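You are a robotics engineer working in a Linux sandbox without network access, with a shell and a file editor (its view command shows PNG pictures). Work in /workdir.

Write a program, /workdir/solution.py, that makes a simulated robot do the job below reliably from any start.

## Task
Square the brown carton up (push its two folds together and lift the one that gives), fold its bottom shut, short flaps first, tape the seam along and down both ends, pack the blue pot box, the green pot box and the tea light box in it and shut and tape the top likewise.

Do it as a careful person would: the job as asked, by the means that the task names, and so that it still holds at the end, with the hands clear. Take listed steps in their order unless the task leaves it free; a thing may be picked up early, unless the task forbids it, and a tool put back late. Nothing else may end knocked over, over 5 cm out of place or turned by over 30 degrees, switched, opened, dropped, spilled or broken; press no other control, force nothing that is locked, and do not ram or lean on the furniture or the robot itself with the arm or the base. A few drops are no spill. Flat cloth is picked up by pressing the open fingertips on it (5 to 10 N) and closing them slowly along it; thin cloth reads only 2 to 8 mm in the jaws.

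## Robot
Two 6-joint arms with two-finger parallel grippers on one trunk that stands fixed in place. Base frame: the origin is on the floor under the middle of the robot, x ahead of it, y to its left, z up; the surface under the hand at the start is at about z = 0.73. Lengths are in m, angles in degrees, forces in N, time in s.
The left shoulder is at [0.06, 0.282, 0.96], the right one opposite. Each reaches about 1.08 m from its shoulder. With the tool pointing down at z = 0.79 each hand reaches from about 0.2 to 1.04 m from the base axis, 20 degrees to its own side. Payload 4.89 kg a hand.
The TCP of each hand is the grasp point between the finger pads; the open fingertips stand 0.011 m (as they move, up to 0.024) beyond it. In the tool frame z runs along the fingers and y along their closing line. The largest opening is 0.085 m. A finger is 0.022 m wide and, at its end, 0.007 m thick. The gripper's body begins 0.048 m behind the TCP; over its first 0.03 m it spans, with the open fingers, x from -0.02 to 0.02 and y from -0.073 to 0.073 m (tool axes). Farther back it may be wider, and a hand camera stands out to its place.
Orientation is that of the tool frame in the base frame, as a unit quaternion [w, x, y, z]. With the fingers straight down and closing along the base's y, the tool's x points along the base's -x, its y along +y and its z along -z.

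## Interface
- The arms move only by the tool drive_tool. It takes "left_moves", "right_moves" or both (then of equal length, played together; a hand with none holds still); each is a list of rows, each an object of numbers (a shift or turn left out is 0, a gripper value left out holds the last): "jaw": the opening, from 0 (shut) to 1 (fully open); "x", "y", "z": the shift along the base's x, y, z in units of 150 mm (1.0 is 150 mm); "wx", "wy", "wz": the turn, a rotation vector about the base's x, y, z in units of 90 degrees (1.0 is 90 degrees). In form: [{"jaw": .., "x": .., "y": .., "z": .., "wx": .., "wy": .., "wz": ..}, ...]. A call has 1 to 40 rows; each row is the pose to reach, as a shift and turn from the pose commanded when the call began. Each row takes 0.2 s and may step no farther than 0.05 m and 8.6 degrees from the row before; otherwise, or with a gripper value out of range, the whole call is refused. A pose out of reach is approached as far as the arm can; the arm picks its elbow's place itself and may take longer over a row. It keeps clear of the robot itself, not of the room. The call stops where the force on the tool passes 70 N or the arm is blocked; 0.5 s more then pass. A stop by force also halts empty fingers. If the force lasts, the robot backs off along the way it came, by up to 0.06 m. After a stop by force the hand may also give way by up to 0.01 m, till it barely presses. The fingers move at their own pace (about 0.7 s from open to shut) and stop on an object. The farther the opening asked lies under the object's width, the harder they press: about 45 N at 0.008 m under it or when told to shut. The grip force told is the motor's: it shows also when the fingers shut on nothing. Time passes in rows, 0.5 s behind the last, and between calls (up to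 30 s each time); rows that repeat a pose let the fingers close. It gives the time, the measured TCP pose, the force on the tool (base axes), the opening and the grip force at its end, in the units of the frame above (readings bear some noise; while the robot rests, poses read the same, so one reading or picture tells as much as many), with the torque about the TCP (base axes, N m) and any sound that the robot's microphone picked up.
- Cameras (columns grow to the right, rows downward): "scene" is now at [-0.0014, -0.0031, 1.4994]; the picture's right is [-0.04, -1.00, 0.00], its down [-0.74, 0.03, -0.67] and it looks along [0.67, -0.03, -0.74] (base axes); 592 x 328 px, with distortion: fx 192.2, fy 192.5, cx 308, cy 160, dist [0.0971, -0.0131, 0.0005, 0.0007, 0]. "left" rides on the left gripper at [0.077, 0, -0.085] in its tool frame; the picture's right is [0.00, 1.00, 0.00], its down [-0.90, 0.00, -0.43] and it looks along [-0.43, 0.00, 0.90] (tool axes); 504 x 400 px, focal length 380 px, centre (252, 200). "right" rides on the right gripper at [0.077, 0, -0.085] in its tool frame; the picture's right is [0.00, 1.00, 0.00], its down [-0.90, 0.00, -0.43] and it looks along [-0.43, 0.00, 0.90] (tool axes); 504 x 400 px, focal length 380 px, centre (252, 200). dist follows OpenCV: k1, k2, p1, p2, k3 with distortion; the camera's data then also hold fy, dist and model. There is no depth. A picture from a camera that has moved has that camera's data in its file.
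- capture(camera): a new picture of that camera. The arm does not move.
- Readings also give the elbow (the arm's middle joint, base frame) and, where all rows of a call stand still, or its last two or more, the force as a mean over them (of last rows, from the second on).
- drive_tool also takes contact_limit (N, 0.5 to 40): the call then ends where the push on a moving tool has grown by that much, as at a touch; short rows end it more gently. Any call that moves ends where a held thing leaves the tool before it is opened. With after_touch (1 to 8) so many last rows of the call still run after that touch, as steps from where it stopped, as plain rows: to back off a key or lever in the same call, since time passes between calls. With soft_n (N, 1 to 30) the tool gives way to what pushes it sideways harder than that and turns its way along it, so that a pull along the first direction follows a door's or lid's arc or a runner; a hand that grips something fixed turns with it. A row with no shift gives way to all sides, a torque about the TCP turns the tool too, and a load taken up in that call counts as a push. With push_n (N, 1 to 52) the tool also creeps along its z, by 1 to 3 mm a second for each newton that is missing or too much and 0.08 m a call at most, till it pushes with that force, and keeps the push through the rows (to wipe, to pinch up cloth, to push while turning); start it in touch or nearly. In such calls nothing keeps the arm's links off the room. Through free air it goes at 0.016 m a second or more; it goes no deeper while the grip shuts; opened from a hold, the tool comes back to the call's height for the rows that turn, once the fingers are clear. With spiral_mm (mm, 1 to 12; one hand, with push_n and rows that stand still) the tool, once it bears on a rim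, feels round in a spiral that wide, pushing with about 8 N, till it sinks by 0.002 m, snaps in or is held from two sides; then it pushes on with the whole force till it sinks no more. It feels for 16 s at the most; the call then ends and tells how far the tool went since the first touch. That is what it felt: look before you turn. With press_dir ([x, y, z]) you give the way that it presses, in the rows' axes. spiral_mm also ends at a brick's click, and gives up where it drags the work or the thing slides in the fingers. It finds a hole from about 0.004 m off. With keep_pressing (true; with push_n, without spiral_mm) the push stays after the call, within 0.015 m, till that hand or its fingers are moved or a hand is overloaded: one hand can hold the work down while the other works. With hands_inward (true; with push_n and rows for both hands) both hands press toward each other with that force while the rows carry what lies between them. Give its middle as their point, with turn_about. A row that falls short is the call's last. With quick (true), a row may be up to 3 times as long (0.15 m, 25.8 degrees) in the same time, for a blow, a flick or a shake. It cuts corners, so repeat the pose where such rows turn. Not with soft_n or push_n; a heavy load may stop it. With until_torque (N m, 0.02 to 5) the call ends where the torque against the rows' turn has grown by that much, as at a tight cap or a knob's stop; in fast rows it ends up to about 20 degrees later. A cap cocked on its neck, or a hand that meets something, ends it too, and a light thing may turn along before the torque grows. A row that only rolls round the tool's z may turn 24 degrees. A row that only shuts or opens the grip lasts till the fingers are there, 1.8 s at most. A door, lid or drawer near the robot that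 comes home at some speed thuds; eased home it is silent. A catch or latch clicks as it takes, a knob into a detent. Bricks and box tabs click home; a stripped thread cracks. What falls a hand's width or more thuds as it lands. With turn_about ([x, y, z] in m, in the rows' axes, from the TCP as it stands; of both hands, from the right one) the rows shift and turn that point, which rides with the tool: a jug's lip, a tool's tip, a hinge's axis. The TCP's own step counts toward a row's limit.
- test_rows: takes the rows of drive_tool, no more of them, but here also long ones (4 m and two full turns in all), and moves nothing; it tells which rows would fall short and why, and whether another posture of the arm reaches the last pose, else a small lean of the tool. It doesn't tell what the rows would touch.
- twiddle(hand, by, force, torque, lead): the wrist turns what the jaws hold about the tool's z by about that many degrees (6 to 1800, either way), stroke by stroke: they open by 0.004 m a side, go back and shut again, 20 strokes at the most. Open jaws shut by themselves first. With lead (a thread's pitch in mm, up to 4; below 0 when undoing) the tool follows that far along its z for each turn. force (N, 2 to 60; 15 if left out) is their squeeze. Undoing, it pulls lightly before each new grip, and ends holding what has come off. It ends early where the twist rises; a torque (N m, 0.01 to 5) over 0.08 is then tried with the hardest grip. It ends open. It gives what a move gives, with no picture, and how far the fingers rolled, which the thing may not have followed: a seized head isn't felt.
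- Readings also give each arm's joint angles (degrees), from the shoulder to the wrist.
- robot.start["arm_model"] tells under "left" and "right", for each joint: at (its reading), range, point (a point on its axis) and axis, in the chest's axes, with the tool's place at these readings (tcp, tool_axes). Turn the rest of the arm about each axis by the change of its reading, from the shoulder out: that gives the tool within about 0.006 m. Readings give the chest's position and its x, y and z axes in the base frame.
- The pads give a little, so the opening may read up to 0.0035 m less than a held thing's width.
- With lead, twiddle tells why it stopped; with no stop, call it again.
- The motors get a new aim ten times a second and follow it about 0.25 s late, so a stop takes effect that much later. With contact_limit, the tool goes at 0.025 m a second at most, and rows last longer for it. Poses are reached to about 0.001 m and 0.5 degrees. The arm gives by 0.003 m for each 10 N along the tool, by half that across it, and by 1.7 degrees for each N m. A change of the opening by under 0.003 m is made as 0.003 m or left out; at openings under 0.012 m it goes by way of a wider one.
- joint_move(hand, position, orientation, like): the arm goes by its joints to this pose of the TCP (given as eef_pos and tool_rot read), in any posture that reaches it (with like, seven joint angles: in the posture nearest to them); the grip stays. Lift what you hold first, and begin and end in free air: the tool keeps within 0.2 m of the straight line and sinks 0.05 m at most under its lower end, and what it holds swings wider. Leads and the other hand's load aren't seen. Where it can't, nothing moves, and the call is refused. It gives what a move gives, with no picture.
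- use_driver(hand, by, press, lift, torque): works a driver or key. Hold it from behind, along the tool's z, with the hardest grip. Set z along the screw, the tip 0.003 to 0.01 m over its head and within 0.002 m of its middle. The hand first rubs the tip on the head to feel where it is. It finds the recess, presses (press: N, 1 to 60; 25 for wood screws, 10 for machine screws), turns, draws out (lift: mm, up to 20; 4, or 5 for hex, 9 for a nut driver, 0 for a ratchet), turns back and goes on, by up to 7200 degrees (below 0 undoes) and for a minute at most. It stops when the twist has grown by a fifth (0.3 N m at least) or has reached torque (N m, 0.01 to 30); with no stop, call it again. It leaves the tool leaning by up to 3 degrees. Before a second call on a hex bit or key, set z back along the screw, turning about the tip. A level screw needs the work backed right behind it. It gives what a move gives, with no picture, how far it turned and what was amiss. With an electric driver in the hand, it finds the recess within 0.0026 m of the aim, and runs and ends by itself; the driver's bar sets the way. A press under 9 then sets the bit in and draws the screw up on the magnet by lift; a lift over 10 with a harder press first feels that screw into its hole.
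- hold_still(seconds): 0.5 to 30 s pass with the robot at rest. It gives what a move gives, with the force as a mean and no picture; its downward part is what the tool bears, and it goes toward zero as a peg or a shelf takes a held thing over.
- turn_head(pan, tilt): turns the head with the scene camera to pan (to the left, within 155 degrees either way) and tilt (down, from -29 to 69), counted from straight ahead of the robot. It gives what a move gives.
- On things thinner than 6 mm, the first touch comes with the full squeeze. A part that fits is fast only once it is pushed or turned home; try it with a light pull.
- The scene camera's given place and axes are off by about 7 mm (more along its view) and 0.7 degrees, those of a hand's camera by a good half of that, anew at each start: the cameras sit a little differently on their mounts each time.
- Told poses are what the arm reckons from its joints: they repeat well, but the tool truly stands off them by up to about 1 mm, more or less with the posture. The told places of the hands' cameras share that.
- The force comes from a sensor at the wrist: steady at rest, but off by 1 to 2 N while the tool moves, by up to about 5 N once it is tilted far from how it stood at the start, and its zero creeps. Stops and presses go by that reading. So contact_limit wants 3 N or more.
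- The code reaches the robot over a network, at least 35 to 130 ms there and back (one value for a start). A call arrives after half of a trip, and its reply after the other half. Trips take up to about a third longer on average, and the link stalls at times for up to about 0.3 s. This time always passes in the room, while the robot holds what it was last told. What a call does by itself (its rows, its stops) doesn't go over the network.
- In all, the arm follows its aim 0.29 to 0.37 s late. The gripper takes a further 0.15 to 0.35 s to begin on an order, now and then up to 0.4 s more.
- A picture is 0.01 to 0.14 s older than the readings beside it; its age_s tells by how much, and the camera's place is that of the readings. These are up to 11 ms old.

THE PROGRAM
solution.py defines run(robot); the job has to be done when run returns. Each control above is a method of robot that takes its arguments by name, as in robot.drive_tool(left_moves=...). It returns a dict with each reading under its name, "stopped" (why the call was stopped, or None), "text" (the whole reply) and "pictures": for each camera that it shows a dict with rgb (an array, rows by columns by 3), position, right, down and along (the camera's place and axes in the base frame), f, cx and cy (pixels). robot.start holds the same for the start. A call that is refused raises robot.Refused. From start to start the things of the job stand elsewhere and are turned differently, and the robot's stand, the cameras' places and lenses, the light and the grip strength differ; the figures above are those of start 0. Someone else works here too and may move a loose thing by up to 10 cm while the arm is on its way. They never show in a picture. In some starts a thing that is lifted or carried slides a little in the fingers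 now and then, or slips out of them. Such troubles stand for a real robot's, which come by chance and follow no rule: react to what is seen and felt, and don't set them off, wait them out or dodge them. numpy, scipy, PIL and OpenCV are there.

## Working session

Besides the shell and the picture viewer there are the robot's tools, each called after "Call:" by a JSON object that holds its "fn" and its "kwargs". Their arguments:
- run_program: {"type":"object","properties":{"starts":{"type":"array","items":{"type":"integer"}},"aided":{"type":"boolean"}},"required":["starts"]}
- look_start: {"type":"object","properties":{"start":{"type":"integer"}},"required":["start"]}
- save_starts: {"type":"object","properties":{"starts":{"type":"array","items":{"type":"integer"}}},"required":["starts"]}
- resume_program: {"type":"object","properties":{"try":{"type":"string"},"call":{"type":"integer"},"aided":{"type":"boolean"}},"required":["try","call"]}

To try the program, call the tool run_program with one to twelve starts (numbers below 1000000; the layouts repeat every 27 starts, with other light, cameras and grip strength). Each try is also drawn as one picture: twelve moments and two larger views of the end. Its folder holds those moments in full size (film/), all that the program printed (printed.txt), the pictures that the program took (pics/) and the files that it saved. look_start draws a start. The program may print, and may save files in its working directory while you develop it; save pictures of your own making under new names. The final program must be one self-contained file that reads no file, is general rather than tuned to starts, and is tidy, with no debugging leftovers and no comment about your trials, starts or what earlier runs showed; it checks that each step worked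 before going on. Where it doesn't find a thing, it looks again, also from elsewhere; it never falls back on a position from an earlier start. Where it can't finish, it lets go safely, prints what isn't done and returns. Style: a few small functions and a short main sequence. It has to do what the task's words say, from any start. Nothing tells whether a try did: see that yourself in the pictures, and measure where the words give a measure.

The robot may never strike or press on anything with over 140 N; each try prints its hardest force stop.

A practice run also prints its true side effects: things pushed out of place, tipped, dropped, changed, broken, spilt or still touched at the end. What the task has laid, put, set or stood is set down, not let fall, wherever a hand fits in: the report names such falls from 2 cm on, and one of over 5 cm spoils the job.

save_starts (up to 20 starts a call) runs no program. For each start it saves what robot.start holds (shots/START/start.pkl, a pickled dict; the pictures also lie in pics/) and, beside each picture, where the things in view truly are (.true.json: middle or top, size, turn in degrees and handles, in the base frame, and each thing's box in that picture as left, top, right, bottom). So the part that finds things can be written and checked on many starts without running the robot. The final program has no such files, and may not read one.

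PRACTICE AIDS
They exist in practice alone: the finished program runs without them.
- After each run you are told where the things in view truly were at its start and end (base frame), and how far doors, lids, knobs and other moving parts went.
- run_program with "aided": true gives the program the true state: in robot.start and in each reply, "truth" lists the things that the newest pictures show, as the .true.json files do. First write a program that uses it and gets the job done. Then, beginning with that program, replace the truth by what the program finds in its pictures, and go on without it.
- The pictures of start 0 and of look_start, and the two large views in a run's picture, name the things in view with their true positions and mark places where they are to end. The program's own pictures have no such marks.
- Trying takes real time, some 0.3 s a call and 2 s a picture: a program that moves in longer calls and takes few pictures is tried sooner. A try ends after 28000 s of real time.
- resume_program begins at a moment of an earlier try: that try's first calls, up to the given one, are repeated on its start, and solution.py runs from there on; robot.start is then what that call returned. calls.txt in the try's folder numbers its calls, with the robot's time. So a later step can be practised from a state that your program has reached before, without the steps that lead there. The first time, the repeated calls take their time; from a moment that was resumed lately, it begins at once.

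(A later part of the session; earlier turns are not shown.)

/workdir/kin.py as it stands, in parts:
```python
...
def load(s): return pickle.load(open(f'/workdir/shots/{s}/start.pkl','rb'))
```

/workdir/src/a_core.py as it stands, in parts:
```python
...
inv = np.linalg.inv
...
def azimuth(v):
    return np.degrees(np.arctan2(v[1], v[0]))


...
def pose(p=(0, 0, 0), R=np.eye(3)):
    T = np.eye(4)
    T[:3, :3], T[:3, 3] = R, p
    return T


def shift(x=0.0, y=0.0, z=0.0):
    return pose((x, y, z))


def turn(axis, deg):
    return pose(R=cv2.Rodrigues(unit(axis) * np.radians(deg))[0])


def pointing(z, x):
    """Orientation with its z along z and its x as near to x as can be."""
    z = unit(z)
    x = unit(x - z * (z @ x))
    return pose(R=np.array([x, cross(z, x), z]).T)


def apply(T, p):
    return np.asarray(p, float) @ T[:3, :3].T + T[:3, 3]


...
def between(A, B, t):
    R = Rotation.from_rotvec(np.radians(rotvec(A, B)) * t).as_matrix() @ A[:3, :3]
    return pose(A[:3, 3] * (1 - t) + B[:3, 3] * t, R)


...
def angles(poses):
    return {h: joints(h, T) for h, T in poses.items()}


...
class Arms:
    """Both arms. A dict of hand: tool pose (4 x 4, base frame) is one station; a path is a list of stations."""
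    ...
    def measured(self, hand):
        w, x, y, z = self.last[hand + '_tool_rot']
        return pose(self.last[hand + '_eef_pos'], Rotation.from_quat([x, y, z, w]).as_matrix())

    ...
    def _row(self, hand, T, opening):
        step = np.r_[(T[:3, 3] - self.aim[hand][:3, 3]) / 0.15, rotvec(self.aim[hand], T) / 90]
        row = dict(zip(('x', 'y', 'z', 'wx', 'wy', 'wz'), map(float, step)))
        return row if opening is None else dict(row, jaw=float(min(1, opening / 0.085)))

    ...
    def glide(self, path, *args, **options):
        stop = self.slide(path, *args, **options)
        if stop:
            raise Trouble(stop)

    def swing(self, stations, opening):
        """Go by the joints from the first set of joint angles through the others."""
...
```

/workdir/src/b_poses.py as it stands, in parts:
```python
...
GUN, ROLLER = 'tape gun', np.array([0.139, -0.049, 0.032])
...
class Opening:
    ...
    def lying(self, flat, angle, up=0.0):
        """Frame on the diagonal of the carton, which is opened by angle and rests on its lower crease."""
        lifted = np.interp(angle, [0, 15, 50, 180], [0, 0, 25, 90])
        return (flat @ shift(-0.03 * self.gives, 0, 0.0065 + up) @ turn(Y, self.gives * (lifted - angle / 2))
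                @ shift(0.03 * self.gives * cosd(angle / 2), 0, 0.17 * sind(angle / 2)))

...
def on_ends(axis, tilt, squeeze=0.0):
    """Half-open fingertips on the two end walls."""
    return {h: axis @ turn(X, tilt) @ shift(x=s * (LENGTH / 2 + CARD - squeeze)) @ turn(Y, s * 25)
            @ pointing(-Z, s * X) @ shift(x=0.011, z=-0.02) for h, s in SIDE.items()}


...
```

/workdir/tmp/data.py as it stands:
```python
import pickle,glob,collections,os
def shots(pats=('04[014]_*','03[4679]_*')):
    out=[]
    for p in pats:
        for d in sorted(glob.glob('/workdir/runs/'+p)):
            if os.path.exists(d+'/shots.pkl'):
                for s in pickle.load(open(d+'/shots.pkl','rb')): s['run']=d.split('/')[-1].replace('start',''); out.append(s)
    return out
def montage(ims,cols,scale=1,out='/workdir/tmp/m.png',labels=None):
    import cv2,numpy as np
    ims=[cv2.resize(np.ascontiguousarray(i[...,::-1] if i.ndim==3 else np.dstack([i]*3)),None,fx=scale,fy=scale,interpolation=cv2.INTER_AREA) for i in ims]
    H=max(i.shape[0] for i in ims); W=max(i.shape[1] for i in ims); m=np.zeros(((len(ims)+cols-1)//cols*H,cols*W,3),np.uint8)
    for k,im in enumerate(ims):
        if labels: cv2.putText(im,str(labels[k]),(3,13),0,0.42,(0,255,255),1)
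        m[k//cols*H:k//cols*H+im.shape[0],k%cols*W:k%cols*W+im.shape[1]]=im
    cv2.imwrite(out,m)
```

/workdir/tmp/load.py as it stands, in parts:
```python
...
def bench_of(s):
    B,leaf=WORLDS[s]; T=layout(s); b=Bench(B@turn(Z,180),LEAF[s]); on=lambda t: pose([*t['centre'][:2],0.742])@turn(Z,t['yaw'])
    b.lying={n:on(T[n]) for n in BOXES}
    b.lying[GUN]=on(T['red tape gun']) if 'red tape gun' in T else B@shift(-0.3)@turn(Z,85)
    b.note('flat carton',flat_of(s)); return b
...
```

```bash
cd /workdir; cat src/d2_eyes.py
```

```text
# ---------------------------------------------------------------- how the things look

PICTURE = CAMERA @ turn(Z, 90)  # a hand camera's right, down and along in the tool frame
TAPE_WIDTH = 0.048
NEAR, FAR = 0.03, 0.11          # how far around its last place a thing is sought
CONVINCING = {'board': 0.3, 'leaflet': 0.3, GUN: 0.45, 'flat carton': 0.2, **dict.fromkeys(BOXES, 0.5)}
ANY_WAY = {GUN: 180, TEA: 90, GREEN: 45, BLUE: 45}  # the turn, to either side, that covers all the ways a thing can lie
SUPPORT = {}  # DEV


def block(size, rounding=0.0):
    corners = np.array(list(itertools.product((-1, 1), repeat=3)))
    bulges = rounding * np.array([unit(v) for v in itertools.product((0, 1), repeat=3) if any(v)])
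    return (corners[:, None] * (np.array(size) / 2 - rounding + bulges)).reshape(-1, 3)


def fingers_shape(frame):
    """The open fingers: the light side of each, and its dark pad with the rounded end."""
    pad = [(s * (0.0059 + 0.0051 * cosd(a)), 0.0046 + 0.0051 * sind(a)) for s in (-1, 1) for a in (0, 30, 60, 90)]
    pad += [(-0.011, -0.027), (0.011, -0.027)]
    return ([(frame @ shift(0.011, s * 0.0467, -0.01) @ turn(Y, 90), rectangle(0.034, 0.0051), WHITE) for s in (-1, 1)]
            + [(frame, np.array([(x, s * y, z) for x, z in pad for y in (0.0425, 0.0441)]), DARK) for s in (-1, 1)])


def board_shape(frame):
    return [(frame @ shift(z=-0.006), block((*BOARD, 0.012)), WARM)]


def leaflet_shape(frame):
    return [(frame @ turn(X, LEAFLET_LEAN + 90), rectangle(*LEAFLET), WHITE)]


def gun_shape(frame):
    """The handle, the hub, the face and the whole of the roll, and the corner of the side plate."""
    roll = frame @ shift(0.0367, 0.0091, 0.0538)
    return [(frame @ shift(-0.0878, -0.018, 0.028), block((0.13, 0.0209, 0.038), 0.005), RED), (roll, circle(0.0372), RED),
            (roll, circle(0.0541), None), (roll, np.vstack([circle(0.0541), circle(0.0541) - TAPE_WIDTH * Z]), None),
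            (frame @ shift(-0.0229, -0.004, 0.0023), rectangle(0.03, 0.055), None)]


def box_shape(frame, name):
    length, width, height = BOXES[name]
    return [(frame @ shift(z=height), rectangle(length - 0.001, width - 0.001), WHITE),
            (frame @ shift(z=height / 2), block(BOXES[name], 0.0012), None)]


def flat_shape(frame):
    """The upper layer: a long panel, and a short one that slopes down to the fold that gives, which is at the frame's x."""
    crease = frame @ shift(0.03, 0, 0.0128)
    outlines = [(crease @ shift(y=s * (WALL + FLAP) / 2), rectangle(0.0057, FLAP), DARK) for s in (-1, 1)]
    for panel, length in ((crease @ shift(-LENGTH / 2), LENGTH), (crease @ turn(Y, 2.2) @ shift(WIDTH / 2), WIDTH)):
        outlines += [(panel, rectangle(length, WALL), BUFF), (panel, rectangle(length - 0.0055, FLAT[1]), BUFF)]
    return outlines


def carton_shape(frame, shear, flaps):
    """Both faces of the walls and flaps. flaps tells how far those that show are folded inward, by hand and kind."""
    outlines = []
    for hand, long in itertools.product(HANDS, (True, False)):
        at = hinge(frame, hand, long) @ (shift(y=-WIDTH / 2 * sind(shear)) if long else turn(Z, -shear))
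        width, high = (LENGTH, WALL) if long else (WIDTH, WALL - 0.008)
        plates = [(at @ shift(z=-high), high, width)]
        if frame[2, 3] > BOARD_TOP + UPRIGHT + FLAP / 2:
            low = FLAP + (WALL - high) / 2
            plates.append((at @ shift(z=-high - low), low, width - 0.0055))
        if (hand, long) in flaps:
            plates.append((at @ turn(Y, -flaps[hand, long]), FLAP + 0.0007, width - 0.0055))
        outlines += [(foot @ shift(x, 0, tall / 2) @ turn(Y, 90), rectangle(tall, wide), None) for foot, tall, wide in plates for x in (0, CARD)]
    return outlines


def tape_shape(frame):
    return [(frame @ shift(z=0.001), rectangle(LENGTH + 2 * CARD, TAPE_WIDTH), RED)]


def shape_of(name, frame, shear=0.0, left=0.0, right=0.0):
    plain = {'board': board_shape, 'leaflet': leaflet_shape, GUN: gun_shape, 'flat carton': flat_shape}
    if name in plain or name in BOXES:
        return plain[name](frame) if name in plain else box_shape(frame, name)
    state = name.split()[0]
    folded = 90 if state in ('shut', 'taped') else -47 if 'spread' in name else 0
    flaps = {('left', True): folded + left, ('right', True): folded + right}
    if state == 'open':
        flaps.update({(hand, False): 0 for hand in HANDS})
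    seam = {'shut': [(frame @ shift(z=0.0005), rectangle(LENGTH, 0.002), DARK)], 'taped': tape_shape(frame)}
    return carton_shape(frame, shear, flaps) + seam.get(state, [])


def doubts(name):
    """By how much the values after x, y and yaw may be off: a box's height and tilt, the carton's shear and long flaps."""
    if name in BOXES:
        return [0.004, 6, 6]
    if 'carton' in name and 'flat' not in name:
        return [6 if name == 'open carton' else 1] + [6 if 'spread' in name else 2] * 2
    return []


def moved(name, guess, values):
    frame = level(guess, guess[2, 3]) @ shift(*values[:2]) @ turn(Z, values[2])
    if name in BOXES:
        middle = BOXES[name][2] / 2
        return frame @ shift(z=middle + values[3]) @ turn(X, values[4]) @ turn(Y, values[5]) @ shift(z=-middle)
    return frame


def looks_right(views, name, frame):
    """The parts that count for little in the whole outline: the tape on the seam, and the gun's handle."""
    if name == 'taped carton':
        return refined(views, lambda off: tape_shape(frame @ shift(y=off[0]) @ turn(Z, off[1])), np.zeros(2), np.array([0.002, 1])).support() > 0.15
    return name != GUN or Match(views, lambda off: gun_shape(frame @ shift(*off))[:1], np.zeros(2)).support() > 0.18


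def blueness(views, frame):
    """How much bluer than green the pot is that is pictured on a lid."""
    lid = apply(frame, [(x, y, BOXES[BLUE][2]) for x in np.linspace(-0.022, 0.022, 11) for y in np.linspace(-0.022, 0.022, 11)])
    cells = [view.cells(apply(inv(view.camera), lid)) for view in views]
    tints = [view.colours[at][view.free[at]] @ [0, -1, 1] for view, at in zip(views, cells)]
    return np.hstack([tint - np.median(tint) for tint in tints if len(tint)]).mean()


def sighted(views, name, guess, reach, swing, step=0.006, bench=None):
    """The frame at which the views show that thing, within reach of the guess and turned by up to swing; or None."""
    def shape(values):
        return shape_of(name, moved(name, guess, values), *values[3:])
    spread = np.array([step, step, 3, *doubts(name)])
    near = refined(views, shape, 0 * spread, spread)
    matches = [near] + searched(views, shape, spread, reach, np.arange(-swing, swing + 1, 7.5), step)
    for match in sorted(matches, key=lambda match: -match.support() * (1.1 if match is near else 1)):
        frame = moved(name, guess, match.values)
        if match.support() > CONVINCING.get(name, 0.28) and looks_right(views, name, frame) and (not bench or bench.has_room(name, frame)):
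            SUPPORT[name] = match  # DEV
            return frame
    return None


def facing(frame, direction):
    """The frame, turned round if its x points away from that direction."""
    return frame if frame[:3, 0] @ direction > 0 else frame @ turn(Z, 180)


def finger_balls(tool, opening):
    tip = 0.011 + 0.013 * np.sqrt(max(0, 1 - opening / 0.085))
    chain = np.array([(0, opening / 2 + 0.005, tip - 0.008, 0.012), (0, opening / 2 + 0.01, tip - 0.035, 0.015),
                      (0, opening / 2 + 0.02, tip - 0.047, 0.016), (0, 0.055, -0.06, 0.022)])
    balls = np.vstack([np.linspace(a, b, 4) * [1, s, 1, 1] for a, b in zip(chain, chain[1:]) for s in (-1, 1)])
    return np.c_[apply(tool, balls[:, :3]), balls[:, 3]]


class Eyes:
    def __init__(self, robot, arms):
        self.robot, self.arms = robot, arms
        self.mounts = {}    # hand: where its camera really sits, in the frame that it is told to have
        self.blueness = {}  # name: of the two pot boxes, as first entered

    def view(self, camera):
        picture, arms = self.robot.capture(camera=camera)['pictures'][camera], self.arms
        if camera in HANDS and camera not in self.mounts:
            self.calibrate(camera, [self.robot.start['pictures'][camera], picture])
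        told = pose(picture['position'], np.array([picture[axis] for axis in ('right', 'down', 'along')]).T)
        balls = [finger_balls(arms.measured(h), arms.width(h)) for h in HANDS]
        balls += [arm_balls(h, joints(h, arms.measured(h)), None, False) for h in HANDS if h != camera]
        return View(picture, told @ self.mounts.get(camera, pose()), np.vstack(balls))

    def calibrate(self, hand, pictures):
        """A camera sees its own open fingers shifted by as much as it sits off its place."""
        views = [View(picture, PICTURE, np.zeros((0, 4))) for picture in pictures]
        match = max((refined(views, lambda off: fingers_shape(pose(PICTURE[:3, :3] @ off)), np.zeros(3), np.array([0.003, 0.003, 0.005]))
                     for _ in range(3)), key=Match.support)
        self.mounts[hand] = pose(-match.values)

    def glance(self):
        """Board and leaflet as the head sees them, or None."""
        views = [self.view('scene')]
        board = sighted(views, 'board', shift(0.6, 0.1, BOARD_TOP), (0.4, 0.6), 90, step=0.02)
        if board is None:
            return None
        board = facing(board, cross(Z, board[:3, 3]))
        leaflet = sighted(views, 'leaflet', board @ shift(0, -0.31, 0.121), (0.3, 0.12), 30, step=0.012)
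        return None if leaflet is None else Bench(board, leaflet)

    def survey(self, bench):
        """Enter on the bench what the hands' cameras show; tells what is still missing."""
        views, reach = [self.view(hand) for hand in HANDS], np.array(BOARD) / 2
        if not bench.lying:
            for name, doubt in (('board', 0.06), ('leaflet', 0.05)):
                closer = sighted(views, name, getattr(bench, name), doubt, 7.5)
                setattr(bench, name, getattr(bench, name) if closer is None else closer)
        searches = {GUN: (reach, 180, 0.01), **{name: (reach + 0.04, ANY_WAY[name], 0.006) for name in reversed(BOXES)},
                    'flat carton': (reach - 0.05, 180, 0.008)}
        for name in [name for name in searches if name not in (*bench.lying, bench.shape)]:
            found = sighted(views, name, bench.board, *searches[name], bench)
            if found is not None:
                bench.note(name, level(found, BOARD_TOP))
                if name in (BLUE, GREEN):
                    self.blueness[name] = blueness(views, found)
        missing = [name for name in searches if name not in (*bench.lying, bench.shape)]
        if not missing and self.blueness[GREEN] > self.blueness[BLUE]:
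            bench.lying[BLUE], bench.lying[GREEN] = bench.lying[GREEN], bench.lying[BLUE]
        return missing

    def find(self, name, guess, hands, reach, bench):
        """Where the hands' cameras show a thing, or None. A box that is sought far and wide may lie on another."""
        views, wide = [self.view(hand) for hand in hands], reach > NEAR and name in ANY_WAY
        found = sighted(views, name, guess, reach, ANY_WAY[name] if wide else 15 + 250 * reach, bench=bench)
        if found is None and wide and name in BOXES:
            found = sighted(views, name, level(guess, BOARD_TOP + 0.044), reach, ANY_WAY[name], bench=bench)
        return found

    def held(self, name, hand):
        """The tool's pose in the frame of the thing that it holds, which may have slid and turned between the fingers; or None."""
        def slid(values):
            return GRIPS[name] @ shift(values[0], 0, values[1]) @ turn(Y, values[2])

        def shape(values):
            return shape_of(name, self.arms.measured(hand) @ inv(slid(values)))
        views, spread = [self.view(hand)], np.array([0.002, 0.002, 2])
        matches = [refined(views, shape, 0 * spread, spread)] + searched(views, shape, spread, (0.018, 0.018), range(-18, 19, 3), 0.002)
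        match = max(matches, key=lambda match: match.scores(match.values[None], 0.001)[0] - norm(match.values / spread))
        SUPPORT[name] = match  # DEV
        return slid(match.values) if match.support() > 0.4 else None
```

```bash
cd /workdir; cat tmp/t13.py; cat tmp/load.py; cat tmp/dry.py | head -80; cat tmp/dryall.sh; ls tmp | head -100
```

```text
import sys; sys.path.insert(0,'/workdir/tmp')
from load import *
from data import *
D='/workdir/runs/053_start136/'
S=shots(['053_start136']); tool=lambda r,h: pose(r[h+'_eef_pos'],Rotation.from_quat(np.roll(r[h+'_tool_rot'],-1)).as_matrix())
st=pickle.load(open(D+'states.pkl','rb')); n,name,args,blob=[s for s in st if s[1]=='let_go'][0]
state,mounts,held=pickle.loads(blob); b=Bench(None,None); vars(b).update(state['bench'])
spot=level(b.carton,BOARD_TOP); print(spot[:3,3],azimuth(spot[:3,0]),tipping_tilt(b,spot))
for tilt in (-55,-45,-42,-35):
  for z,sq in ((0.0735,-0.03),(0.0735,0),(0.08775,-0.03),(0.08775,0.004)):
    T=on_ends(spot@shift(z=z),tilt,sq)['right']; q=joints('right',T); B=arm_balls('right',q,None,False)
    d=np.maximum(B[:,0]-0.07,abs(B[:,1])-0.52)-B[:,3]; i=12+d[12:].argmin()
    print(tilt,z,sq,T[:3,3],q.round(),PART[i//6],i,B[i],'%.3f'%d[i],'%.3f'%from_trunk(*B[18:].T))
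import sys,time; sys.path.insert(0,'/workdir')
exec(''.join(open('/workdir/src/%s.py'%n).read() for n in ('a_core','b_poses','c_plan')))
import plan; from plan import WORLDS,layout
np.set_printoptions(precision=3,suppress=True,linewidth=200)
def flat_of(s):
    t=layout(s)['brown carton inside']; return pose([*t['top'][:2],0.742])@turn(Z,t['yaw'])@shift(0.07,0.045)@turn(Z,180)
import pickle
LEAF={**pickle.load(open('/workdir/tmp/leaf0.pkl','rb')),**pickle.load(open('/workdir/tmp/leaf1.pkl','rb'))}
def bench_of(s):
    B,leaf=WORLDS[s]; T=layout(s); b=Bench(B@turn(Z,180),LEAF[s]); on=lambda t: pose([*t['centre'][:2],0.742])@turn(Z,t['yaw'])
    b.lying={n:on(T[n]) for n in BOXES}
    b.lying[GUN]=on(T['red tape gun']) if 'red tape gun' in T else B@shift(-0.3)@turn(Z,85)
    b.note('flat carton',flat_of(s)); return b
PART=['upper','elbow','fore','w1','w2','w3','knuckle','cam','fing','fing']
def why(qs,blocks,loads={},fingers=False,moving=HANDS):
    out=[]; arms=[]; n=10 if fingers else 8
    nm=lambda i: PART[i//6] if i<6*n else 'load'
    for h,q in qs.items():
        b=arm_balls(h,q,loads.get(h),fingers); arms.append(b); l=(q[:,None]-JOINT_RANGE).dot([[1,0],[0,-1]]).min(axis=1)
        if h not in moving: continue
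        out+=[(0.817*(1-cosd(q[2]/2))-0.004,h+' far'),(0.006*l.min(),h+' lim%d'%l.argmin()),(0.004*(82-abs(abs(q[4])-90)),h+' sing'),(from_trunk(*b[18:].T),h+' trunk')]
        for k,(T,half) in enumerate(blocks):
            d=norm(np.maximum(abs(apply(T,b[:,:3]))-half,0),axis=1)-b[:,3]; out.append((d.min(),'%s %s block%d'%(h,nm(d.argmin()),k)))
    if len(arms)==2:
        a,b=arms; d=norm(a[:,None,:3]-b[:,:3],axis=2)-a[:,None,3]-b[:,3]; i,j=np.unravel_index(d.argmin(),d.shape); out.append((d.min(),nm(i)+'-'+nm(j)))
    m=min(out); return round(float(m[0]),3),m[1]
"""kinematic dry run: ideal robot, ideal eyes; reports tight places"""
import sys,traceback; sys.path.insert(0,'/workdir/tmp')
import load; from load import *
load.NEAR,load.FAR=0.03,0.11; exec(open('/workdir/src/e_steps.py').read(),load.__dict__)
import pickle
class Fake:
    Refused=RuntimeError
    def __init__(s,n):
        s.start=pickle.load(open(f'/workdir/shots/{n}/start.pkl','rb')); s.n=n; s.last={k:v for k,v in s.start.items() if k!='pictures'}; s.calls=0; s.t=0; s.worst={}; s.pics=0
        s.T={h:pose(s.last[h+'_eef_pos'],Rotation.from_quat(np.roll(s.last[h+'_tool_rot'],-1)).as_matrix()) for h in HANDS}; s.job=None
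    def drive_tool(s,contact_limit=None,**kw):
        s.calls+=1; T0=dict(s.T); n=len(next(iter(kw.values()))); s.t+=0.2*n+0.7; assert n<=40
        st=[f.name for f in traceback.extract_stack()]; tag='>'.join(x for x in st[st.index('run')+1:-1] if x not in('glide','slide','swing','persist','_drive','<lambda>'))
        for k in range(n):
            for h in HANDS:
                if h+'_moves' not in kw: continue
                r=kw[h+'_moves'][k]; T=pose(T0[h][:3,3]+0.15*np.array([r['x'],r['y'],r['z']]),Rotation.from_rotvec(np.radians([r['wx'],r['wy'],r['wz']])*90).as_matrix()@T0[h][:3,:3])
                assert apart(T,s.T[h])<0.05 and norm(rotvec(T,s.T[h]))<8.6,(tag,apart(T,s.T[h]),norm(rotvec(T,s.T[h])))
                jump=abs(joints(h,T)-joints(h,s.T[h])).max()
                if jump>30: s.worst[tag+' JUMP']=(-jump,h)
                s.T[h]=T
                if 'jaw' in r: s.last[h+'_grip_width']=max(r['jaw']*0.085+0.003,0.022)
            b=s.job.bench
            if b:
                w=why(angles(s.T),b.blocks('travel' in tag),{h:l for h,l in b.loads.items() if 'travel' in tag or 'roll' in tag or '_tape' in tag},'travel' in tag,[h for h in HANDS if h+'_moves' in kw])
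                s.worst[tag]=min(s.worst.get(tag,(9,'')),w)
        for h in HANDS: s.last[h+'_eef_pos']=s.T[h][:3,3]; s.last[h+'_tool_rot']=np.roll(Rotation.from_matrix(s.T[h][:3,:3]).as_quat(),1); s.last[h+'_grip_force']=8
        return dict(s.last,stopped=None,text='heard: rip\nheard: snap')
class Eyes:
    def __init__(s,robot,arms): s.r=robot
    def glance(s): b=world(s.r.n); return Bench(b.board,b.leaflet)
    def survey(s,bench): vars(bench).update(vars(world(s.r.n))); return []
    def find(s,shape,guess,hands,reach,bench): s.r.pics+=len(hands); return guess
    def held(s,name,hand): s.r.pics+=1; return GRIPS[name]
MOVE=np.eye(4)
def world(n):
    b=bench_of(n); M=pose(b.board[:3,3])@MOVE@pose(-b.board[:3,3])
    b.board,b.leaflet,b.carton=M@b.board,M@b.leaflet,M@b.carton@turn(Z,90-90*GIVES); b.lying={k:M@T for k,T in b.lying.items()}; return b
load.facing=lambda frame,d: frame if frame[:3,0]@d>0 else frame@turn(Z,180)
zs=open('/workdir/src/z_dev.py').read(); exec(zs[zs.index('def inspect_ends'):zs.index('def carton_state')],load.__dict__); Fake.capture=lambda s,camera:None
load.Eyes=Eyes; GIVES=1
def feel(s,station,values,along,newtons,**o):
    k=int(len(values)*0.55); s.glide([station(values[0])]*3)
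    for v in values[1:k+1]: s.glide([station(v)]*3)
    return values[k]
load.Arms.feel=feel
def rot(s,up,*places):
    for a,p in places: s.roll((a,0.009,p))
    return 0.0105
load.Job.roll_on_top=rot
init=load.Job.__init__
def init2(s,robot): init(s,robot); robot.job=s
load.Job.__init__=init2
r0=load.route
def route2(bench,start,goal):
    t=time.time(); w=r0(bench,start,goal); t=time.time()-t
    L=sum(max(abs(a[h]-b[h]).max() for h in goal) for a,b in zip(w,w[1:])); L0=max(abs(start[h]-goal[h]).max() for h in goal)
    P=[(h,a[h]+(b[h]-a[h])*u) for a,b in zip(w,w[1:]) for h in goal for u in np.linspace(0,1,12)]; top=max(arm_points(h,q)[0][2,3] for h,q in P)
    if t>4 or L>1.5*L0+20 or top>1.35: print('      route',[f.name for f in traceback.extract_stack()][-5:-2],'%.1f s'%t,len(w),round(L),round(L0),'top %.2f'%top,'elbow %.0f'%min(q[2] for h,q in P))
    return w
load.route=route2
for a in sys.argv[1:]:
    if a=='mirror': GIVES=-1; continue
    if ',' in a: x,y,w=map(float,a.split(',')); MOVE=shift(x,y)@turn(Z,w); continue
    r=Fake(int(a)); t0=time.time(); err=''
    try: load.run(r)
    except Exception as e: err=' TROUBLE %s at %s'%(e,[f.name for f in traceback.extract_tb(e.__traceback__)][2:])
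    print('start',a,'calls',r.calls,'pics',r.pics,'sim %.0f s'%r.t,'cpu %.0f'%(time.time()-t0),err)
    for k,v in r.worst.items():
        if v[0]<0.008: print('     ',k,v)
cd /workdir; export OMP_NUM_THREADS=1 OPENBLAS_NUM_THREADS=1
(python3 tmp/dry.py $1 0 1 2 3 4 5 6 7 8 9 10 11 12 13 > tmp/o1.txt 2>&1 &  python3 tmp/dry.py $1 14 15 16 17 18 19 20 21 22 23 24 25 26 > tmp/o2.txt 2>&1; wait); cat tmp/o1.txt tmp/o2.txt | grep -v "put_down>travel.*load block"
around.sh
blue.py
body.pkl
calfit.py
contacts.py
d.txt
data.py
dry.py
dryall.sh
e1.py
e2.py
e3.py
e4.py
ed.py
ev0.pkl
ev1.pkl
evalfind.py
evalglance.py
evalheld.py
evalsurvey.py
evshow.py
f117.py
fitarm.py
fitarm2.py
g0.txt
g1.txt
geofit.py
gunfit.py
gunmap.py
h0.txt
h1.txt
handle.py
hold.py
ims.pkl
leaf0.pkl
leaf1.pkl
load.py
log.sh
m.png
m2.png
mont.py
mounts.pkl
moves.py
o1.txt
o2.txt
plot.py
pm.py
probe2.py
rect.py
resume.py
rooms.py
s1.py
s25.py
scan.py
scan2.py
scan3.py
scan4.py
spots.pkl
t1.py
t10.py
t11.py
t12.py
t13.py
t2.py
t3.py
t4.py
t5.py
t6.py
t7.py
t8.py
t9.py
v0.py
v1.py
v2.py
wide.py
x_open.py
x_pop.py
```

View /workdir/start0/pics/000_scene.png

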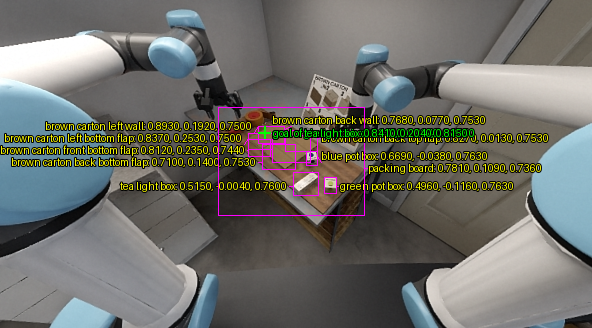

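```bash
cd /workdir; export OMP_NUM_THREADS=1; cat tmp/t11.py; python3 - <<'E'
import sys; sys.path.insert(0,'/workdir/tmp')
from load import *
for s in range(27):
    b=bench_of(s); B=b.board; r=apply(inv(B),(0,0,0.742))
    print(s,'board',B[:2,3],round(azimuth(B[:3,0])),'robot in board',r[:2], 'gun',apply(inv(B),b.lying[GUN][:3,3])[:2], round(azimuth((inv(B)@b.lying[GUN])[:3,0])))
E
ls runs/053_start141/pics | head -5
```

```text
import sys; sys.path.insert(0,'/workdir/tmp')
from load import *
from data import montage
def rect(p,B,z,x0=-0.6,x1=1.0,y0=-0.7,y1=1.3,res=0.004):
    u,v=np.meshgrid(np.arange(x1,x0,-res),np.arange(y0,y1,res))
    P=apply(B,np.stack([u,v,np.full_like(u,z-0.742)],-1).reshape(-1,3))-p['position']
    Pc=P@np.array([p['right'],p['down'],p['along']]).T
    K=np.array([[p['f'],0,p['cx']],[0,p.get('fy',p['f']),p['cy']],[0,0,1]])
    px=cv2.projectPoints(Pc,np.zeros(3),np.zeros(3),K,np.array(p.get('dist',[0.]*5)))[0][:,0]
    px[(Pc[:,2]<0.05)|(norm(Pc[:,:2],axis=1)>2*Pc[:,2])]=-9
    im=cv2.remap(p['rgb'],np.float32(px[:,0]).reshape(u.shape),np.float32(px[:,1]).reshape(u.shape),cv2.INTER_LINEAR)
    for g in np.arange(-1,2,0.2):
        cv2.line(im,(int((x1-g)/res),0),(int((x1-g)/res),im.shape[0]),(255,255,0) if abs(g)<1e-6 else (0,160,255),1)
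        cv2.line(im,(0,int((g-y0)/res)),(im.shape[1],int((g-y0)/res)),(255,255,0) if abs(g)<1e-6 else (0,160,255),1)
    return im
if __name__=='__main__':
    ims=[];L=[6,17,23,26,1,12]
    for n in L:
        p=pickle.load(open(f'/workdir/shots/{n}/start.pkl','rb'))['pictures']['scene']; B=bench_of(n).board
        ims.append(rect(p,B,0.89)); print(n,B[:3,3],apply(inv(B),[[0,0,0.742],[0.39,0.57,0.742]])[:,:2].tolist())
    montage(ims,3,1,labels=L)
0 board [0.781 0.109] 45 robot in board [-0.629  0.475] gun [0.3 0. ] -95
1 board [0.422 0.474] 90 robot in board [-0.474  0.422] gun [0.303 0.002] -95
2 board [0.678 0.011] 45 robot in board [-0.487  0.472] gun [0.303 0.002] -95
3 board [0.659 0.155] 45 robot in board [-0.576  0.356] gun [ 0.3 -0. ] -95
4 board [0.631 0.116] 45 robot in board [-0.528  0.364] gun [0.303 0.004] -95
5 board [0.64  0.109] 45 robot in board [-0.53   0.375] gun [0.304 0.001] -95
6 board [0.629 0.058] 45 robot in board [-0.486  0.404] gun [0.3 0. ] -95
7 board [0.642 0.118] 46 robot in board [-0.531  0.38 ] gun [ 0.303 -0.   ] -95
8 board [0.636 0.105] 46 robot in board [-0.517  0.385] gun [0.3 0. ] -95
9 board [0.66  0.154] 46 robot in board [-0.569  0.368] gun [0.3 0. ] -95
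10 board [0.719 0.207] 47 robot in board [-0.642  0.385] gun [ 0.3 -0. ] -95
11 board [0.719 0.186] 46 robot in board [-0.633  0.388] gun [0.3 0. ] -95
12 board [0.77  0.116] 45 robot in board [-0.626  0.462] gun [0.3 0. ] -95
13 board [0.625 0.118] 46 robot in board [-0.519  0.368] gun [0.303 0.002] -95
14 board [0.653 0.056] 44 robot in board [-0.509  0.413] gun [0.303 0.003] -95
15 board [0.692 0.12 ] 44 robot in board [-0.581  0.394] gun [0.3 0. ] -95
16 board [0.708 0.11 ] 46 robot in board [-0.571  0.433] gun [0.3 0. ] -95
17 board [0.76 0.06] 45 robot in board [-0.58   0.495] gun [0.3 0. ] -95
18 board [0.625 0.128] 45 robot in board [-0.532  0.351] gun [0.3 0. ] -95
19 board [0.644 0.055] 47 robot in board [-0.479  0.433] gun [0.304 0.001] -95
20 board [0.649 0.054] 46 robot in board [-0.49   0.429] gun [ 0.303 -0.   ] -95
21 board [0.63  0.051] 42 robot in board [-0.502  0.384] gun [0.3 0. ] -95
22 board [0.693 0.185] 42 robot in board [-0.639  0.326] gun [0.3 0. ] -95
23 board [0.628 0.055] 43 robot in board [-0.497  0.388] gun [0.3 0. ] -95
24 board [0.66  0.079] 46 robot in board [-0.515  0.42 ] gun [0.303 0.002] -95
25 board [0.667 0.074] 45 robot in board [-0.524  0.419] gun [0.3 0. ] -95
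26 board [0.708 0.033] 45 robot in board [-0.524  0.477] gun [0.3 0. ] -95
000_left.json
000_left.png
000_right.json
000_right.png
000_scene.json
```

```bash
cd /workdir; export OMP_NUM_THREADS=1; python3 tmp/t13.py; python3 - <<'E'
import pickle,numpy as np
d=pickle.load(open('/workdir/tmp/body.pkl','rb')); print([np.array(x).shape for x in d])
E
```

```text
[0.507 0.136 0.742] 60.41127499414695 (-65, 0.025)
-55 0.0735 -0.03 [0.422 0.009 0.823] [ 53.  44. 126. 215. 133. -39.] w2 24 [ 0.162 -0.062  0.861  0.042] 0.050 0.050
-55 0.0735 0 [0.437 0.035 0.823] [ 54.  45. 121. 210. 133. -38.] w2 24 [ 0.177 -0.037  0.862  0.042] 0.065 0.065
-55 0.08775 -0.03 [0.422 0.009 0.837] [ 53.  42. 126. 213. 133. -39.] w2 24 [ 0.162 -0.062  0.875  0.042] 0.050 0.050
-55 0.08775 0.004 [0.439 0.038 0.837] [ 54.  43. 121. 208. 133. -38.] w2 24 [ 0.179 -0.034  0.876  0.042] 0.067 0.067
-45 0.0735 -0.03 [0.424 0.008 0.825] [ 50.  38. 128. 206. 123. -34.] w2 24 [ 0.176 -0.077  0.9    0.042] 0.064 0.064
-45 0.0735 0 [0.439 0.034 0.825] [ 50.  39. 123. 202. 124. -33.] w2 24 [ 0.192 -0.052  0.901  0.042] 0.080 0.080
-45 0.08775 -0.03 [0.424 0.008 0.839] [ 50.  35. 128. 204. 123. -34.] w2 24 [ 0.176 -0.077  0.914  0.042] 0.064 0.064
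-45 0.08775 0.004 [0.441 0.038 0.839] [ 50.  37. 123. 199. 124. -33.] w2 24 [ 0.194 -0.049  0.915  0.042] 0.082 0.082
-42 0.0735 -0.03 [0.424 0.008 0.826] [ 48.  36. 129. 203. 120. -33.] w2 24 [ 0.181 -0.082  0.91   0.042] 0.069 0.069
-42 0.0735 0 [0.439 0.034 0.826] [ 49.  37. 124. 200. 121. -32.] w2 24 [ 0.197 -0.057  0.911  0.042] 0.085 0.085
-42 0.08775 -0.03 [0.424 0.008 0.84 ] [ 48.  34. 129. 201. 120. -33.] w2 24 [ 0.181 -0.082  0.925  0.042] 0.069 0.069
-42 0.08775 0.004 [0.441 0.037 0.84 ] [ 49.  35. 123. 197. 121. -32.] w2 24 [ 0.199 -0.053  0.925  0.042] 0.087 0.087
-35 0.0735 -0.03 [0.425 0.007 0.827] [ 46.  32. 130. 198. 113. -30.] w2 24 [ 0.195 -0.092  0.933  0.042] 0.083 0.083
-35 0.0735 0 [0.44  0.033 0.827] [ 47.  34. 125. 194. 114. -30.] fore 12 [ 0.223 -0.248  1.313  0.055] 0.098 0.099
-35 0.08775 -0.03 [0.425 0.007 0.841] [ 46.  30. 130. 196. 113. -30.] w2 24 [ 0.195 -0.092  0.947  0.042] 0.083 0.083
-35 0.08775 0.004 [0.442 0.037 0.841] [ 47.  32. 124. 192. 114. -30.] fore 12 [ 0.215 -0.256  1.32   0.055] 0.090 0.101
[(3120, 48, 4), (40, 48, 4)]
```

```bash
cd /workdir; cat tmp/probe2.py | head -60; grep -n "body" runs/053_start136/log.txt | head -5 | cut -c1-600
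```

```text
exec(open('tmp/load.py').read())
import collections
P=pickle.load(open('runs/046_start4/probe.pkl','rb'))
def table(qs):
    A,B=(arm_balls(h,qs[h],None,True) for h in HANDS)
    d=norm(A[:,None,:3]-B[:,:3],axis=2)-A[:,None,3]-B[:,3]
    return d.reshape(10,6,10,6).min(axis=(1,3))
ROWS=[]
for info,path,t in P:
    m=re.search(r'\(row (\d+): ([^;]*);',t)
    i=int(m.group(1))-1 if m else None
    ROWS.append((info,path,i,m and m.group(2)))
if __name__=='__main__':
    print(collections.Counter((r[0][0],r[3],r[2] is not None and r[2]<10) for r in ROWS))
    ref=collections.defaultdict(list); okk=collections.defaultdict(list)
    for info,path,i,w in ROWS:
        if i is not None and (i<10 or 'other arm' not in w): continue
        if i is not None:
            D=table(path[i]); a,b=np.unravel_index(D.argmin(),D.shape); ref[info[0],PART[a],PART[b]].append(D.min())
        D=np.min([table(q) for q in path[9:i]],axis=0); a,b=np.unravel_index(D.argmin(),D.shape); okk[info[0],PART[a],PART[b]].append(D.min())
    for k in sorted({*ref,*okk}): print(k,'refused',len(ref[k]),np.percentile(ref[k],[0,10,50,90,100]) if ref[k] else '','| passed',len(okk[k]),np.percentile(okk[k],[0,10,50]) if okk[k] else '')
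255:232 t518 turn_over>tip x23 L p[0.571 0.274 0.821] F[ 1.5 -1.2 -1.6] w0.0428 g0 R p[0.422 0.009 0.822] F[ 3.9 -0.1  3.1] w0.0428 g0 right hand out of reach, approached as far as the arm can: row 23 (row 23: the arm would meet the robot's body; short by 0.001 m and 3.0 degrees) 
256:233 t519 turn_over>tip>feel x4 L p[0.567 0.267 0.821] F[ 1.8 -0.5 -1.7] w0.0428 g0 R p[0.422 0.009 0.822] F[ 3.9 -0.2  3.3] w0.0428 g0 right hand out of reach, approached as far as the arm can: row 1 (row 1: the arm would meet the robot's body; short by 0.009 m and 3.0 degrees) 
257:234 t520 turn_over>tip>feel x3 L p[0.563 0.258 0.821] F[ 0.8 -0.3 -1.2] w0.0428 g0 R p[0.422 0.009 0.822] F[ 3.7 -0.4  3.3] w0.0428 g0 right hand out of reach, approached as far as the arm can: row 1 (row 1: the arm would meet the robot's body; short by 0.018 m and 6.0 degrees) 
269:<run_path>.Trouble: out of reach, approached as far as the arm can: row 1 (row 1: the arm would meet the robot's body; short by 0.018 m and 6.0 degrees)
```

```bash
cd /workdir; sed -n 1,228p src/z_dev.py
```

```text
# ---------------------------------------------------------------- DEV: logging
import pickle, traceback, sys
np.set_printoptions(precision=3, suppress=True, linewidth=220)


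def off(A, B):
    D = inv(A) @ B
    return '[%.1f %.1f %.1f mm %.1f deg]' % (*(D[:3, 3] * 1000), azimuth(D[:3, 0]))


def tool_of(r, hand):
    return pose(r[hand + '_eef_pos'], Rotation.from_quat(np.roll(r[hand + '_tool_rot'], -1)).as_matrix())


def nearest_yaw(T, guess, period):
    if guess is None:
        return T
    d = azimuth(T[:3, 0]) - azimuth(guess[:3, 0])
    return T @ turn(Z, wrap(d, period) - d)


def true_frame(shape, K, guess):
    if shape in BOXES:
        t = K.get(shape)
        return t and nearest_yaw(pose(np.array(t['centre']) - [0, 0, BOXES[shape][2] / 2]) @ turn(Z, t['yaw']), guess, 180 if 'tea' in shape else 90)
    if shape == 'tape gun':
        t = K.get('red tape gun')
        return t and pose([*t['centre'][:2], t['centre'][2] - GUN_AXIS]) @ turn(Z, t['yaw'])
    if shape == 'flat carton':
        t = K.get('brown carton inside')
        return t and pose([*t['top'][:2], 0.742]) @ turn(Z, t['yaw']) @ shift(0.07, 0.045) @ turn(Z, 180)
    c = lambda n: np.array(K[n]['centre']) if n in K else None
    f, b, l, r = (c('brown carton' + n) for n in ('', ' back wall', ' left wall', ' right wall'))
    pairs = [(p, q) for p, q in ((f, b), (l, r)) if p is not None and q is not None]
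    if not pairs:
        return None
    mid = np.mean([p + q for p, q in pairs], axis=0) / 2
    g = azimuth(guess[:3, 0])
    yaws = [wrap(azimuth(p - q) + (90 if p is f else 0) - g, 180) for p, q in pairs]
    return pose([*mid[:2], guess[2, 3]]) @ turn(Z, g + yaws[-1])


def gun_grip(lean, up):
    return shift(-0.065, -0.018, GUN_AXIS + up) @ turn(Y, -lean) @ pointing(-Z, X)


def true_gun_grip(t, tool):
    from scipy.optimize import least_squares
    G = lambda x: shift(x[1], 0, x[2]) @ gun_grip(x[0], 0.003)
    def res(x):
        T = tool @ inv(G(x))
        return np.r_[apply(T, (0, 0, GUN_AXIS)) - t['centre'], apply(T, (-0.093, -0.018, GUN_AXIS)) - t['handles'][0], 0.001 * (np.degrees(np.arccos(T[2, 2])) - t['tilt']), x[2] * 0.5]
    return G(least_squares(res, [45, 0, 0], x_scale=[1, 0.001, 0.001]).x)


def inspect_ends(job):
    c, blocks = job.bench.carton, job.bench.blocks(True)
    for s in (1, -1):
        point, stand = apply(c, (0.1 * s, 0, -0.03)), job.stand()
        views = [{h: viewing(point, -c[:3, :3] @ [s * cosd(a), sind(a), 0] * slant - Z, d, heading(b))} for h in HANDS for slant in (1.0, 0.7) for a in (0, 25, -25)
                 for d in (0.3, 0.24) for b in range(0, 360, 45)]
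        def cost(v):
            (h, q), = angles(v).items()
            other = [arm_balls(o, stand[o], None, True) for o in HANDS if o != h]
            return abs(q - stand[h]).max() / 100 + 3 * (-(v[h] @ CAMERA)[2, 2]) - 200 * min(ENOUGH, *margins({h: q}, blocks, {}, True, other))
        v = min(views, key=cost)
        job.travel(v, 0.085)
        job.arms.robot.capture(camera=next(iter(v)))
        job.rest(v)


def carton_state(K):
    return ' '.join('%s=%s' % (''.join(w[0] for w in n.split()[2:]), t['now']) for n, t in sorted(K.items()) if 'carton' in n and 'now' in t)


LOG, NOTES, STATES, JOBS = [], [], [], []


def log(*words):
    LOG.append(' '.join(map(str, words)))


INJECT, BUDGET = (), {}


def inject(logged, tag, kw):
    """Practice only: let go of the held thing somewhere on its way, to try the recovery."""
    job = JOBS[0]
    for hand, (name, _) in job.arms.held.items():
        rows = kw.get(hand + '_moves')
        kind = 'box' if name in BOXES and 'pack' in tag else 'taping' if name == GUN and 'rip' in job.arms.sounds and 'snap' not in job.arms.sounds else 'gun' if name == GUN else None
        if not rows or kind not in INJECT:
            continue
        dice = np.random.default_rng(int(logged.start['pictures']['scene']['rgb'].sum()) + len(BUDGET))
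        left = BUDGET.setdefault((kind, name), dice.uniform(*{'box': (0.12, 0.8), 'taping': (0.0, 0.3), 'gun': (0.1, 2.4)}[kind]))
        way = np.cumsum(norm(np.diff([[0, 0, 0]] + [[r['x'], r['y'], r['z']] for r in rows], axis=0), axis=1)) * 0.15
        BUDGET[kind, name] -= way[-1]
        if way[-1] > left >= 0:
            k = min(len(rows), int(np.searchsorted(way, left)) + 2)
            for key in [key for key in kw if key.endswith('_moves')]:
                kw[key] = [dict(r) for r in kw[key][:k]]
            for r in kw[hand + '_moves'][-2:]:
                r['jaw'] = min(1, (job.arms.width(hand) + 0.02) / 0.085)
            kw.pop('contact_limit', None)
            NOTES.append('%d:INJ %s' % (logged.n + 1, name[:4]))
            return True


class Logged:
    def __init__(self, robot):
        self.r, self.start, self.Refused, self.n, self.last, self.shots = robot, robot.start, robot.Refused, globals().get('FIRST', 0), robot.start, []

    def __getattr__(self, name):
        def call(**kw):
            st = [f.name for f in traceback.extract_stack()]
            tag = '>'.join(x for x in st[st.index('run') + 2:-1] if x not in ('glide', 'slide', '_drive', 'swing', 'persist', '<lambda>', '<listcomp>', 'call', 'step', 'view', 'spy'))
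            fake = name == 'drive_tool' and INJECT and JOBS and inject(self, tag, kw)
            out = getattr(self.r, name)(**kw)
            if fake:
                out = dict(self.r.hold_still(seconds=0.8), stopped='row 1 (injected): the held thing left the tool')
                self.n += 1
            self.n += 1
            if name == 'capture':
                t = out.get('truth') or []
                K = {x['name']: x for x in (t['things'] if isinstance(t, dict) else t)}
                log('%3d %s %s  %s' % (self.n, tag, kw['camera'], carton_state(K)))
                fr, ctx = sys._getframe(), {}
                while fr:
                    if fr.f_code.co_name in ('find', 'held'):
                        ctx = dict(shape=fr.f_locals['name'], guess=fr.f_locals.get('guess'), grip=GRIPS.get(fr.f_locals['name']) if fr.f_code.co_name == 'held' else None)
                    fr = fr.f_back
                self.shots.append(dict(ctx, n=self.n, tag=tag, camera=kw['camera'], pic=out['pictures'][kw['camera']], truth=K,
                                       reading={k: v for k, v in self.last.items() if k not in ('pictures', 'truth', 'arm_model')}))
                return out
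            self.last = out
            hands = [h for h in HANDS if h + '_moves' in kw] or HANDS
            heard = [l for l in out['text'].splitlines() if 'heard' in l]
            short = ' '.join(l for l in out['text'].splitlines() if 'reach' in l)
            if short or out['stopped'] and 'left the tool' not in out['stopped']:
                NOTES.append('%d:stop' % self.n)
            log('%3d t%.0f %s x%d %s %s %s' % (self.n, out['time_s'], tag, len(kw.get(hands[0] + '_moves', [])), ' '.join(
                '%s p%s F%s w%.4f g%.0f' % (h[0].upper(), np.array(out[h + '_eef_pos']), np.round(out[h + '_force'], 1), out[h + '_grip_width'], out[h + '_grip_force'])
                for h in hands), 'STOP ' + out['stopped'] if out['stopped'] else short, ' '.join(heard)))
            return out
        return call


def spied(method):
    plain = getattr(Eyes, method)

    def spy(eyes, *args):
        n, name = len(eyes.robot.shots), args[0]
        SUPPORT.clear()
        found = plain(eyes, *args)
        K = {k: v for s in eyes.robot.shots[n:] for k, v in s['truth'].items()}
        if method == 'survey':
            log('   => missing', found, {k: round(float(m.support()), 2) for k, m in SUPPORT.items()})
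            NOTES.extend(found)
        elif found is None:
            log('   =>', name, 'NOT FOUND')
            NOTES.append('%d:no %s' % (eyes.robot.n, name))
        else:
            m, true = SUPPORT[name], None
            if method == 'find':
                true = true_frame(name, K, found)
                tilt = ' tilt %.0f (%s)' % (np.degrees(np.arccos(min(1, found[2, 2]))), K.get(name, {}).get('tilt')) if name in BOXES else ''
                log('   =>', name, 'sup %.2f' % m.support(), 'moved', off(args[1], found), 'error', true is not None and off(true, found), tilt, m.values[3:] if 'carton' in name else '')
            else:
                if name == GUN and 'red tape gun' in K:
                    true = true_gun_grip(K['red tape gun'], tool_of(eyes.robot.last, 'left'))
                log('   => held', name, 'sup %.2f' % m.support(), m.values * [1000, 1000, 1], true is not None and 1000 * (apply(true @ inv(found), ROLLER) - ROLLER + [0, 0, 0.0022]))
        return found
    setattr(Eyes, method, spy)


for _name in ('survey', 'find', 'held'):
    spied(_name)
plain_run = run


def recorded(name):
    plain = getattr(Job, name)

    def step(job, *args):
        JOBS[:] = [job]
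        state = {k: v for k, v in vars(job).items() if k not in ('arms', 'eyes', 'robot')}
        state = dict(state, bench=job.bench and vars(job.bench), opening=job.opening and vars(job.opening))
        STATES.append((job.robot.n, name, args, pickle.dumps((state, job.eyes.mounts, job.arms.held))))
        try:
            return plain(job, *args)
        except Trouble as e:
            log(traceback.format_exc(limit=-4))
            NOTES.append('%d:%s' % (job.robot.n, e))
            raise
    setattr(Job, name, step)


for _name in ('survey', 'square_up', 'fold_short_flaps', 'fold_long_flaps', 'tape', 'turn_over', 'spread_long_flaps', 'pack', 'carry', 'let_go'):
    recorded(_name)


def restored(robot, blob):
    state, mounts, held = pickle.loads(blob)
    job = Job(robot)
    vars(job).update(state)
    job.eyes.mounts, job.arms.held = mounts, held
    job.bench = Bench(None, None)
    vars(job.bench).update(state['bench'])
    job.opening = Opening(1, 30)
    vars(job.opening).update(state['opening'] or {})
    return job


def run(robot):
    logged = Logged(robot)
    try:
        plain_run(logged)
        if STATES and STATES[-1][1] == 'tape' and 'FIRST' not in globals():
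            inspect_ends(JOBS[0])
    except Exception:
        print(traceback.format_exc(limit=-3))
    logged.capture(camera='scene')
    print('; '.join(dict.fromkeys(NOTES))[:600])
    open('log.txt', 'w').write('\n'.join(LOG) + '\n')
    pickle.dump(logged.shots, open('shots.pkl', 'wb'))
    pickle.dump(STATES, open('states.pkl', 'wb'))
```

```bash
cd /workdir; cat src/a_core.py src/b_poses.py src/c_plan.py > solution.py; cat >> solution.py <<'E'


import pickle
def run(robot):
    arms = Arms(robot)
    spot = shift(0.55, 0.1, 0.742) @ turn(Z, 55)
    T0 = on_ends(spot @ shift(z=0.3), -30, -0.03)['right']
    arms.glide([{'left': pose((0.5, 0.55, 1.1)) @ pointing(-Z, -X)}], step=0.04)
    print(arms.swing([angles({'right': arms.measured('right')}), angles({'right': T0})], None))
    out = []
    for yaw in (40, 60):
        for y in (0.05, 0.13, 0.2):
            for tilt in (-70, -62, -55, -45, -35):
                for z in (0.0735, 0.125):
                    path = [between(T0, on_ends(shift(0.6, y, 0.742 + z) @ turn(Z, yaw), tilt, -0.03)['right'], t) for t in np.linspace(0.1, 1, 8)]
                    path += [on_ends(shift(x, y, 0.742 + z) @ turn(Z, yaw), tilt, -0.03)['right'] for x in np.arange(0.592, 0.35, -0.008)]
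                    r = robot.test_rows(right_moves=[arms._row('right', T, None) for T in path])
                    out.append(((yaw, y, tilt, z), path, r['text']))
    pickle.dump(out, open('probe.pkl', 'wb'))
    print(out[0][2][:300])
E
```

```text
(no output)
```

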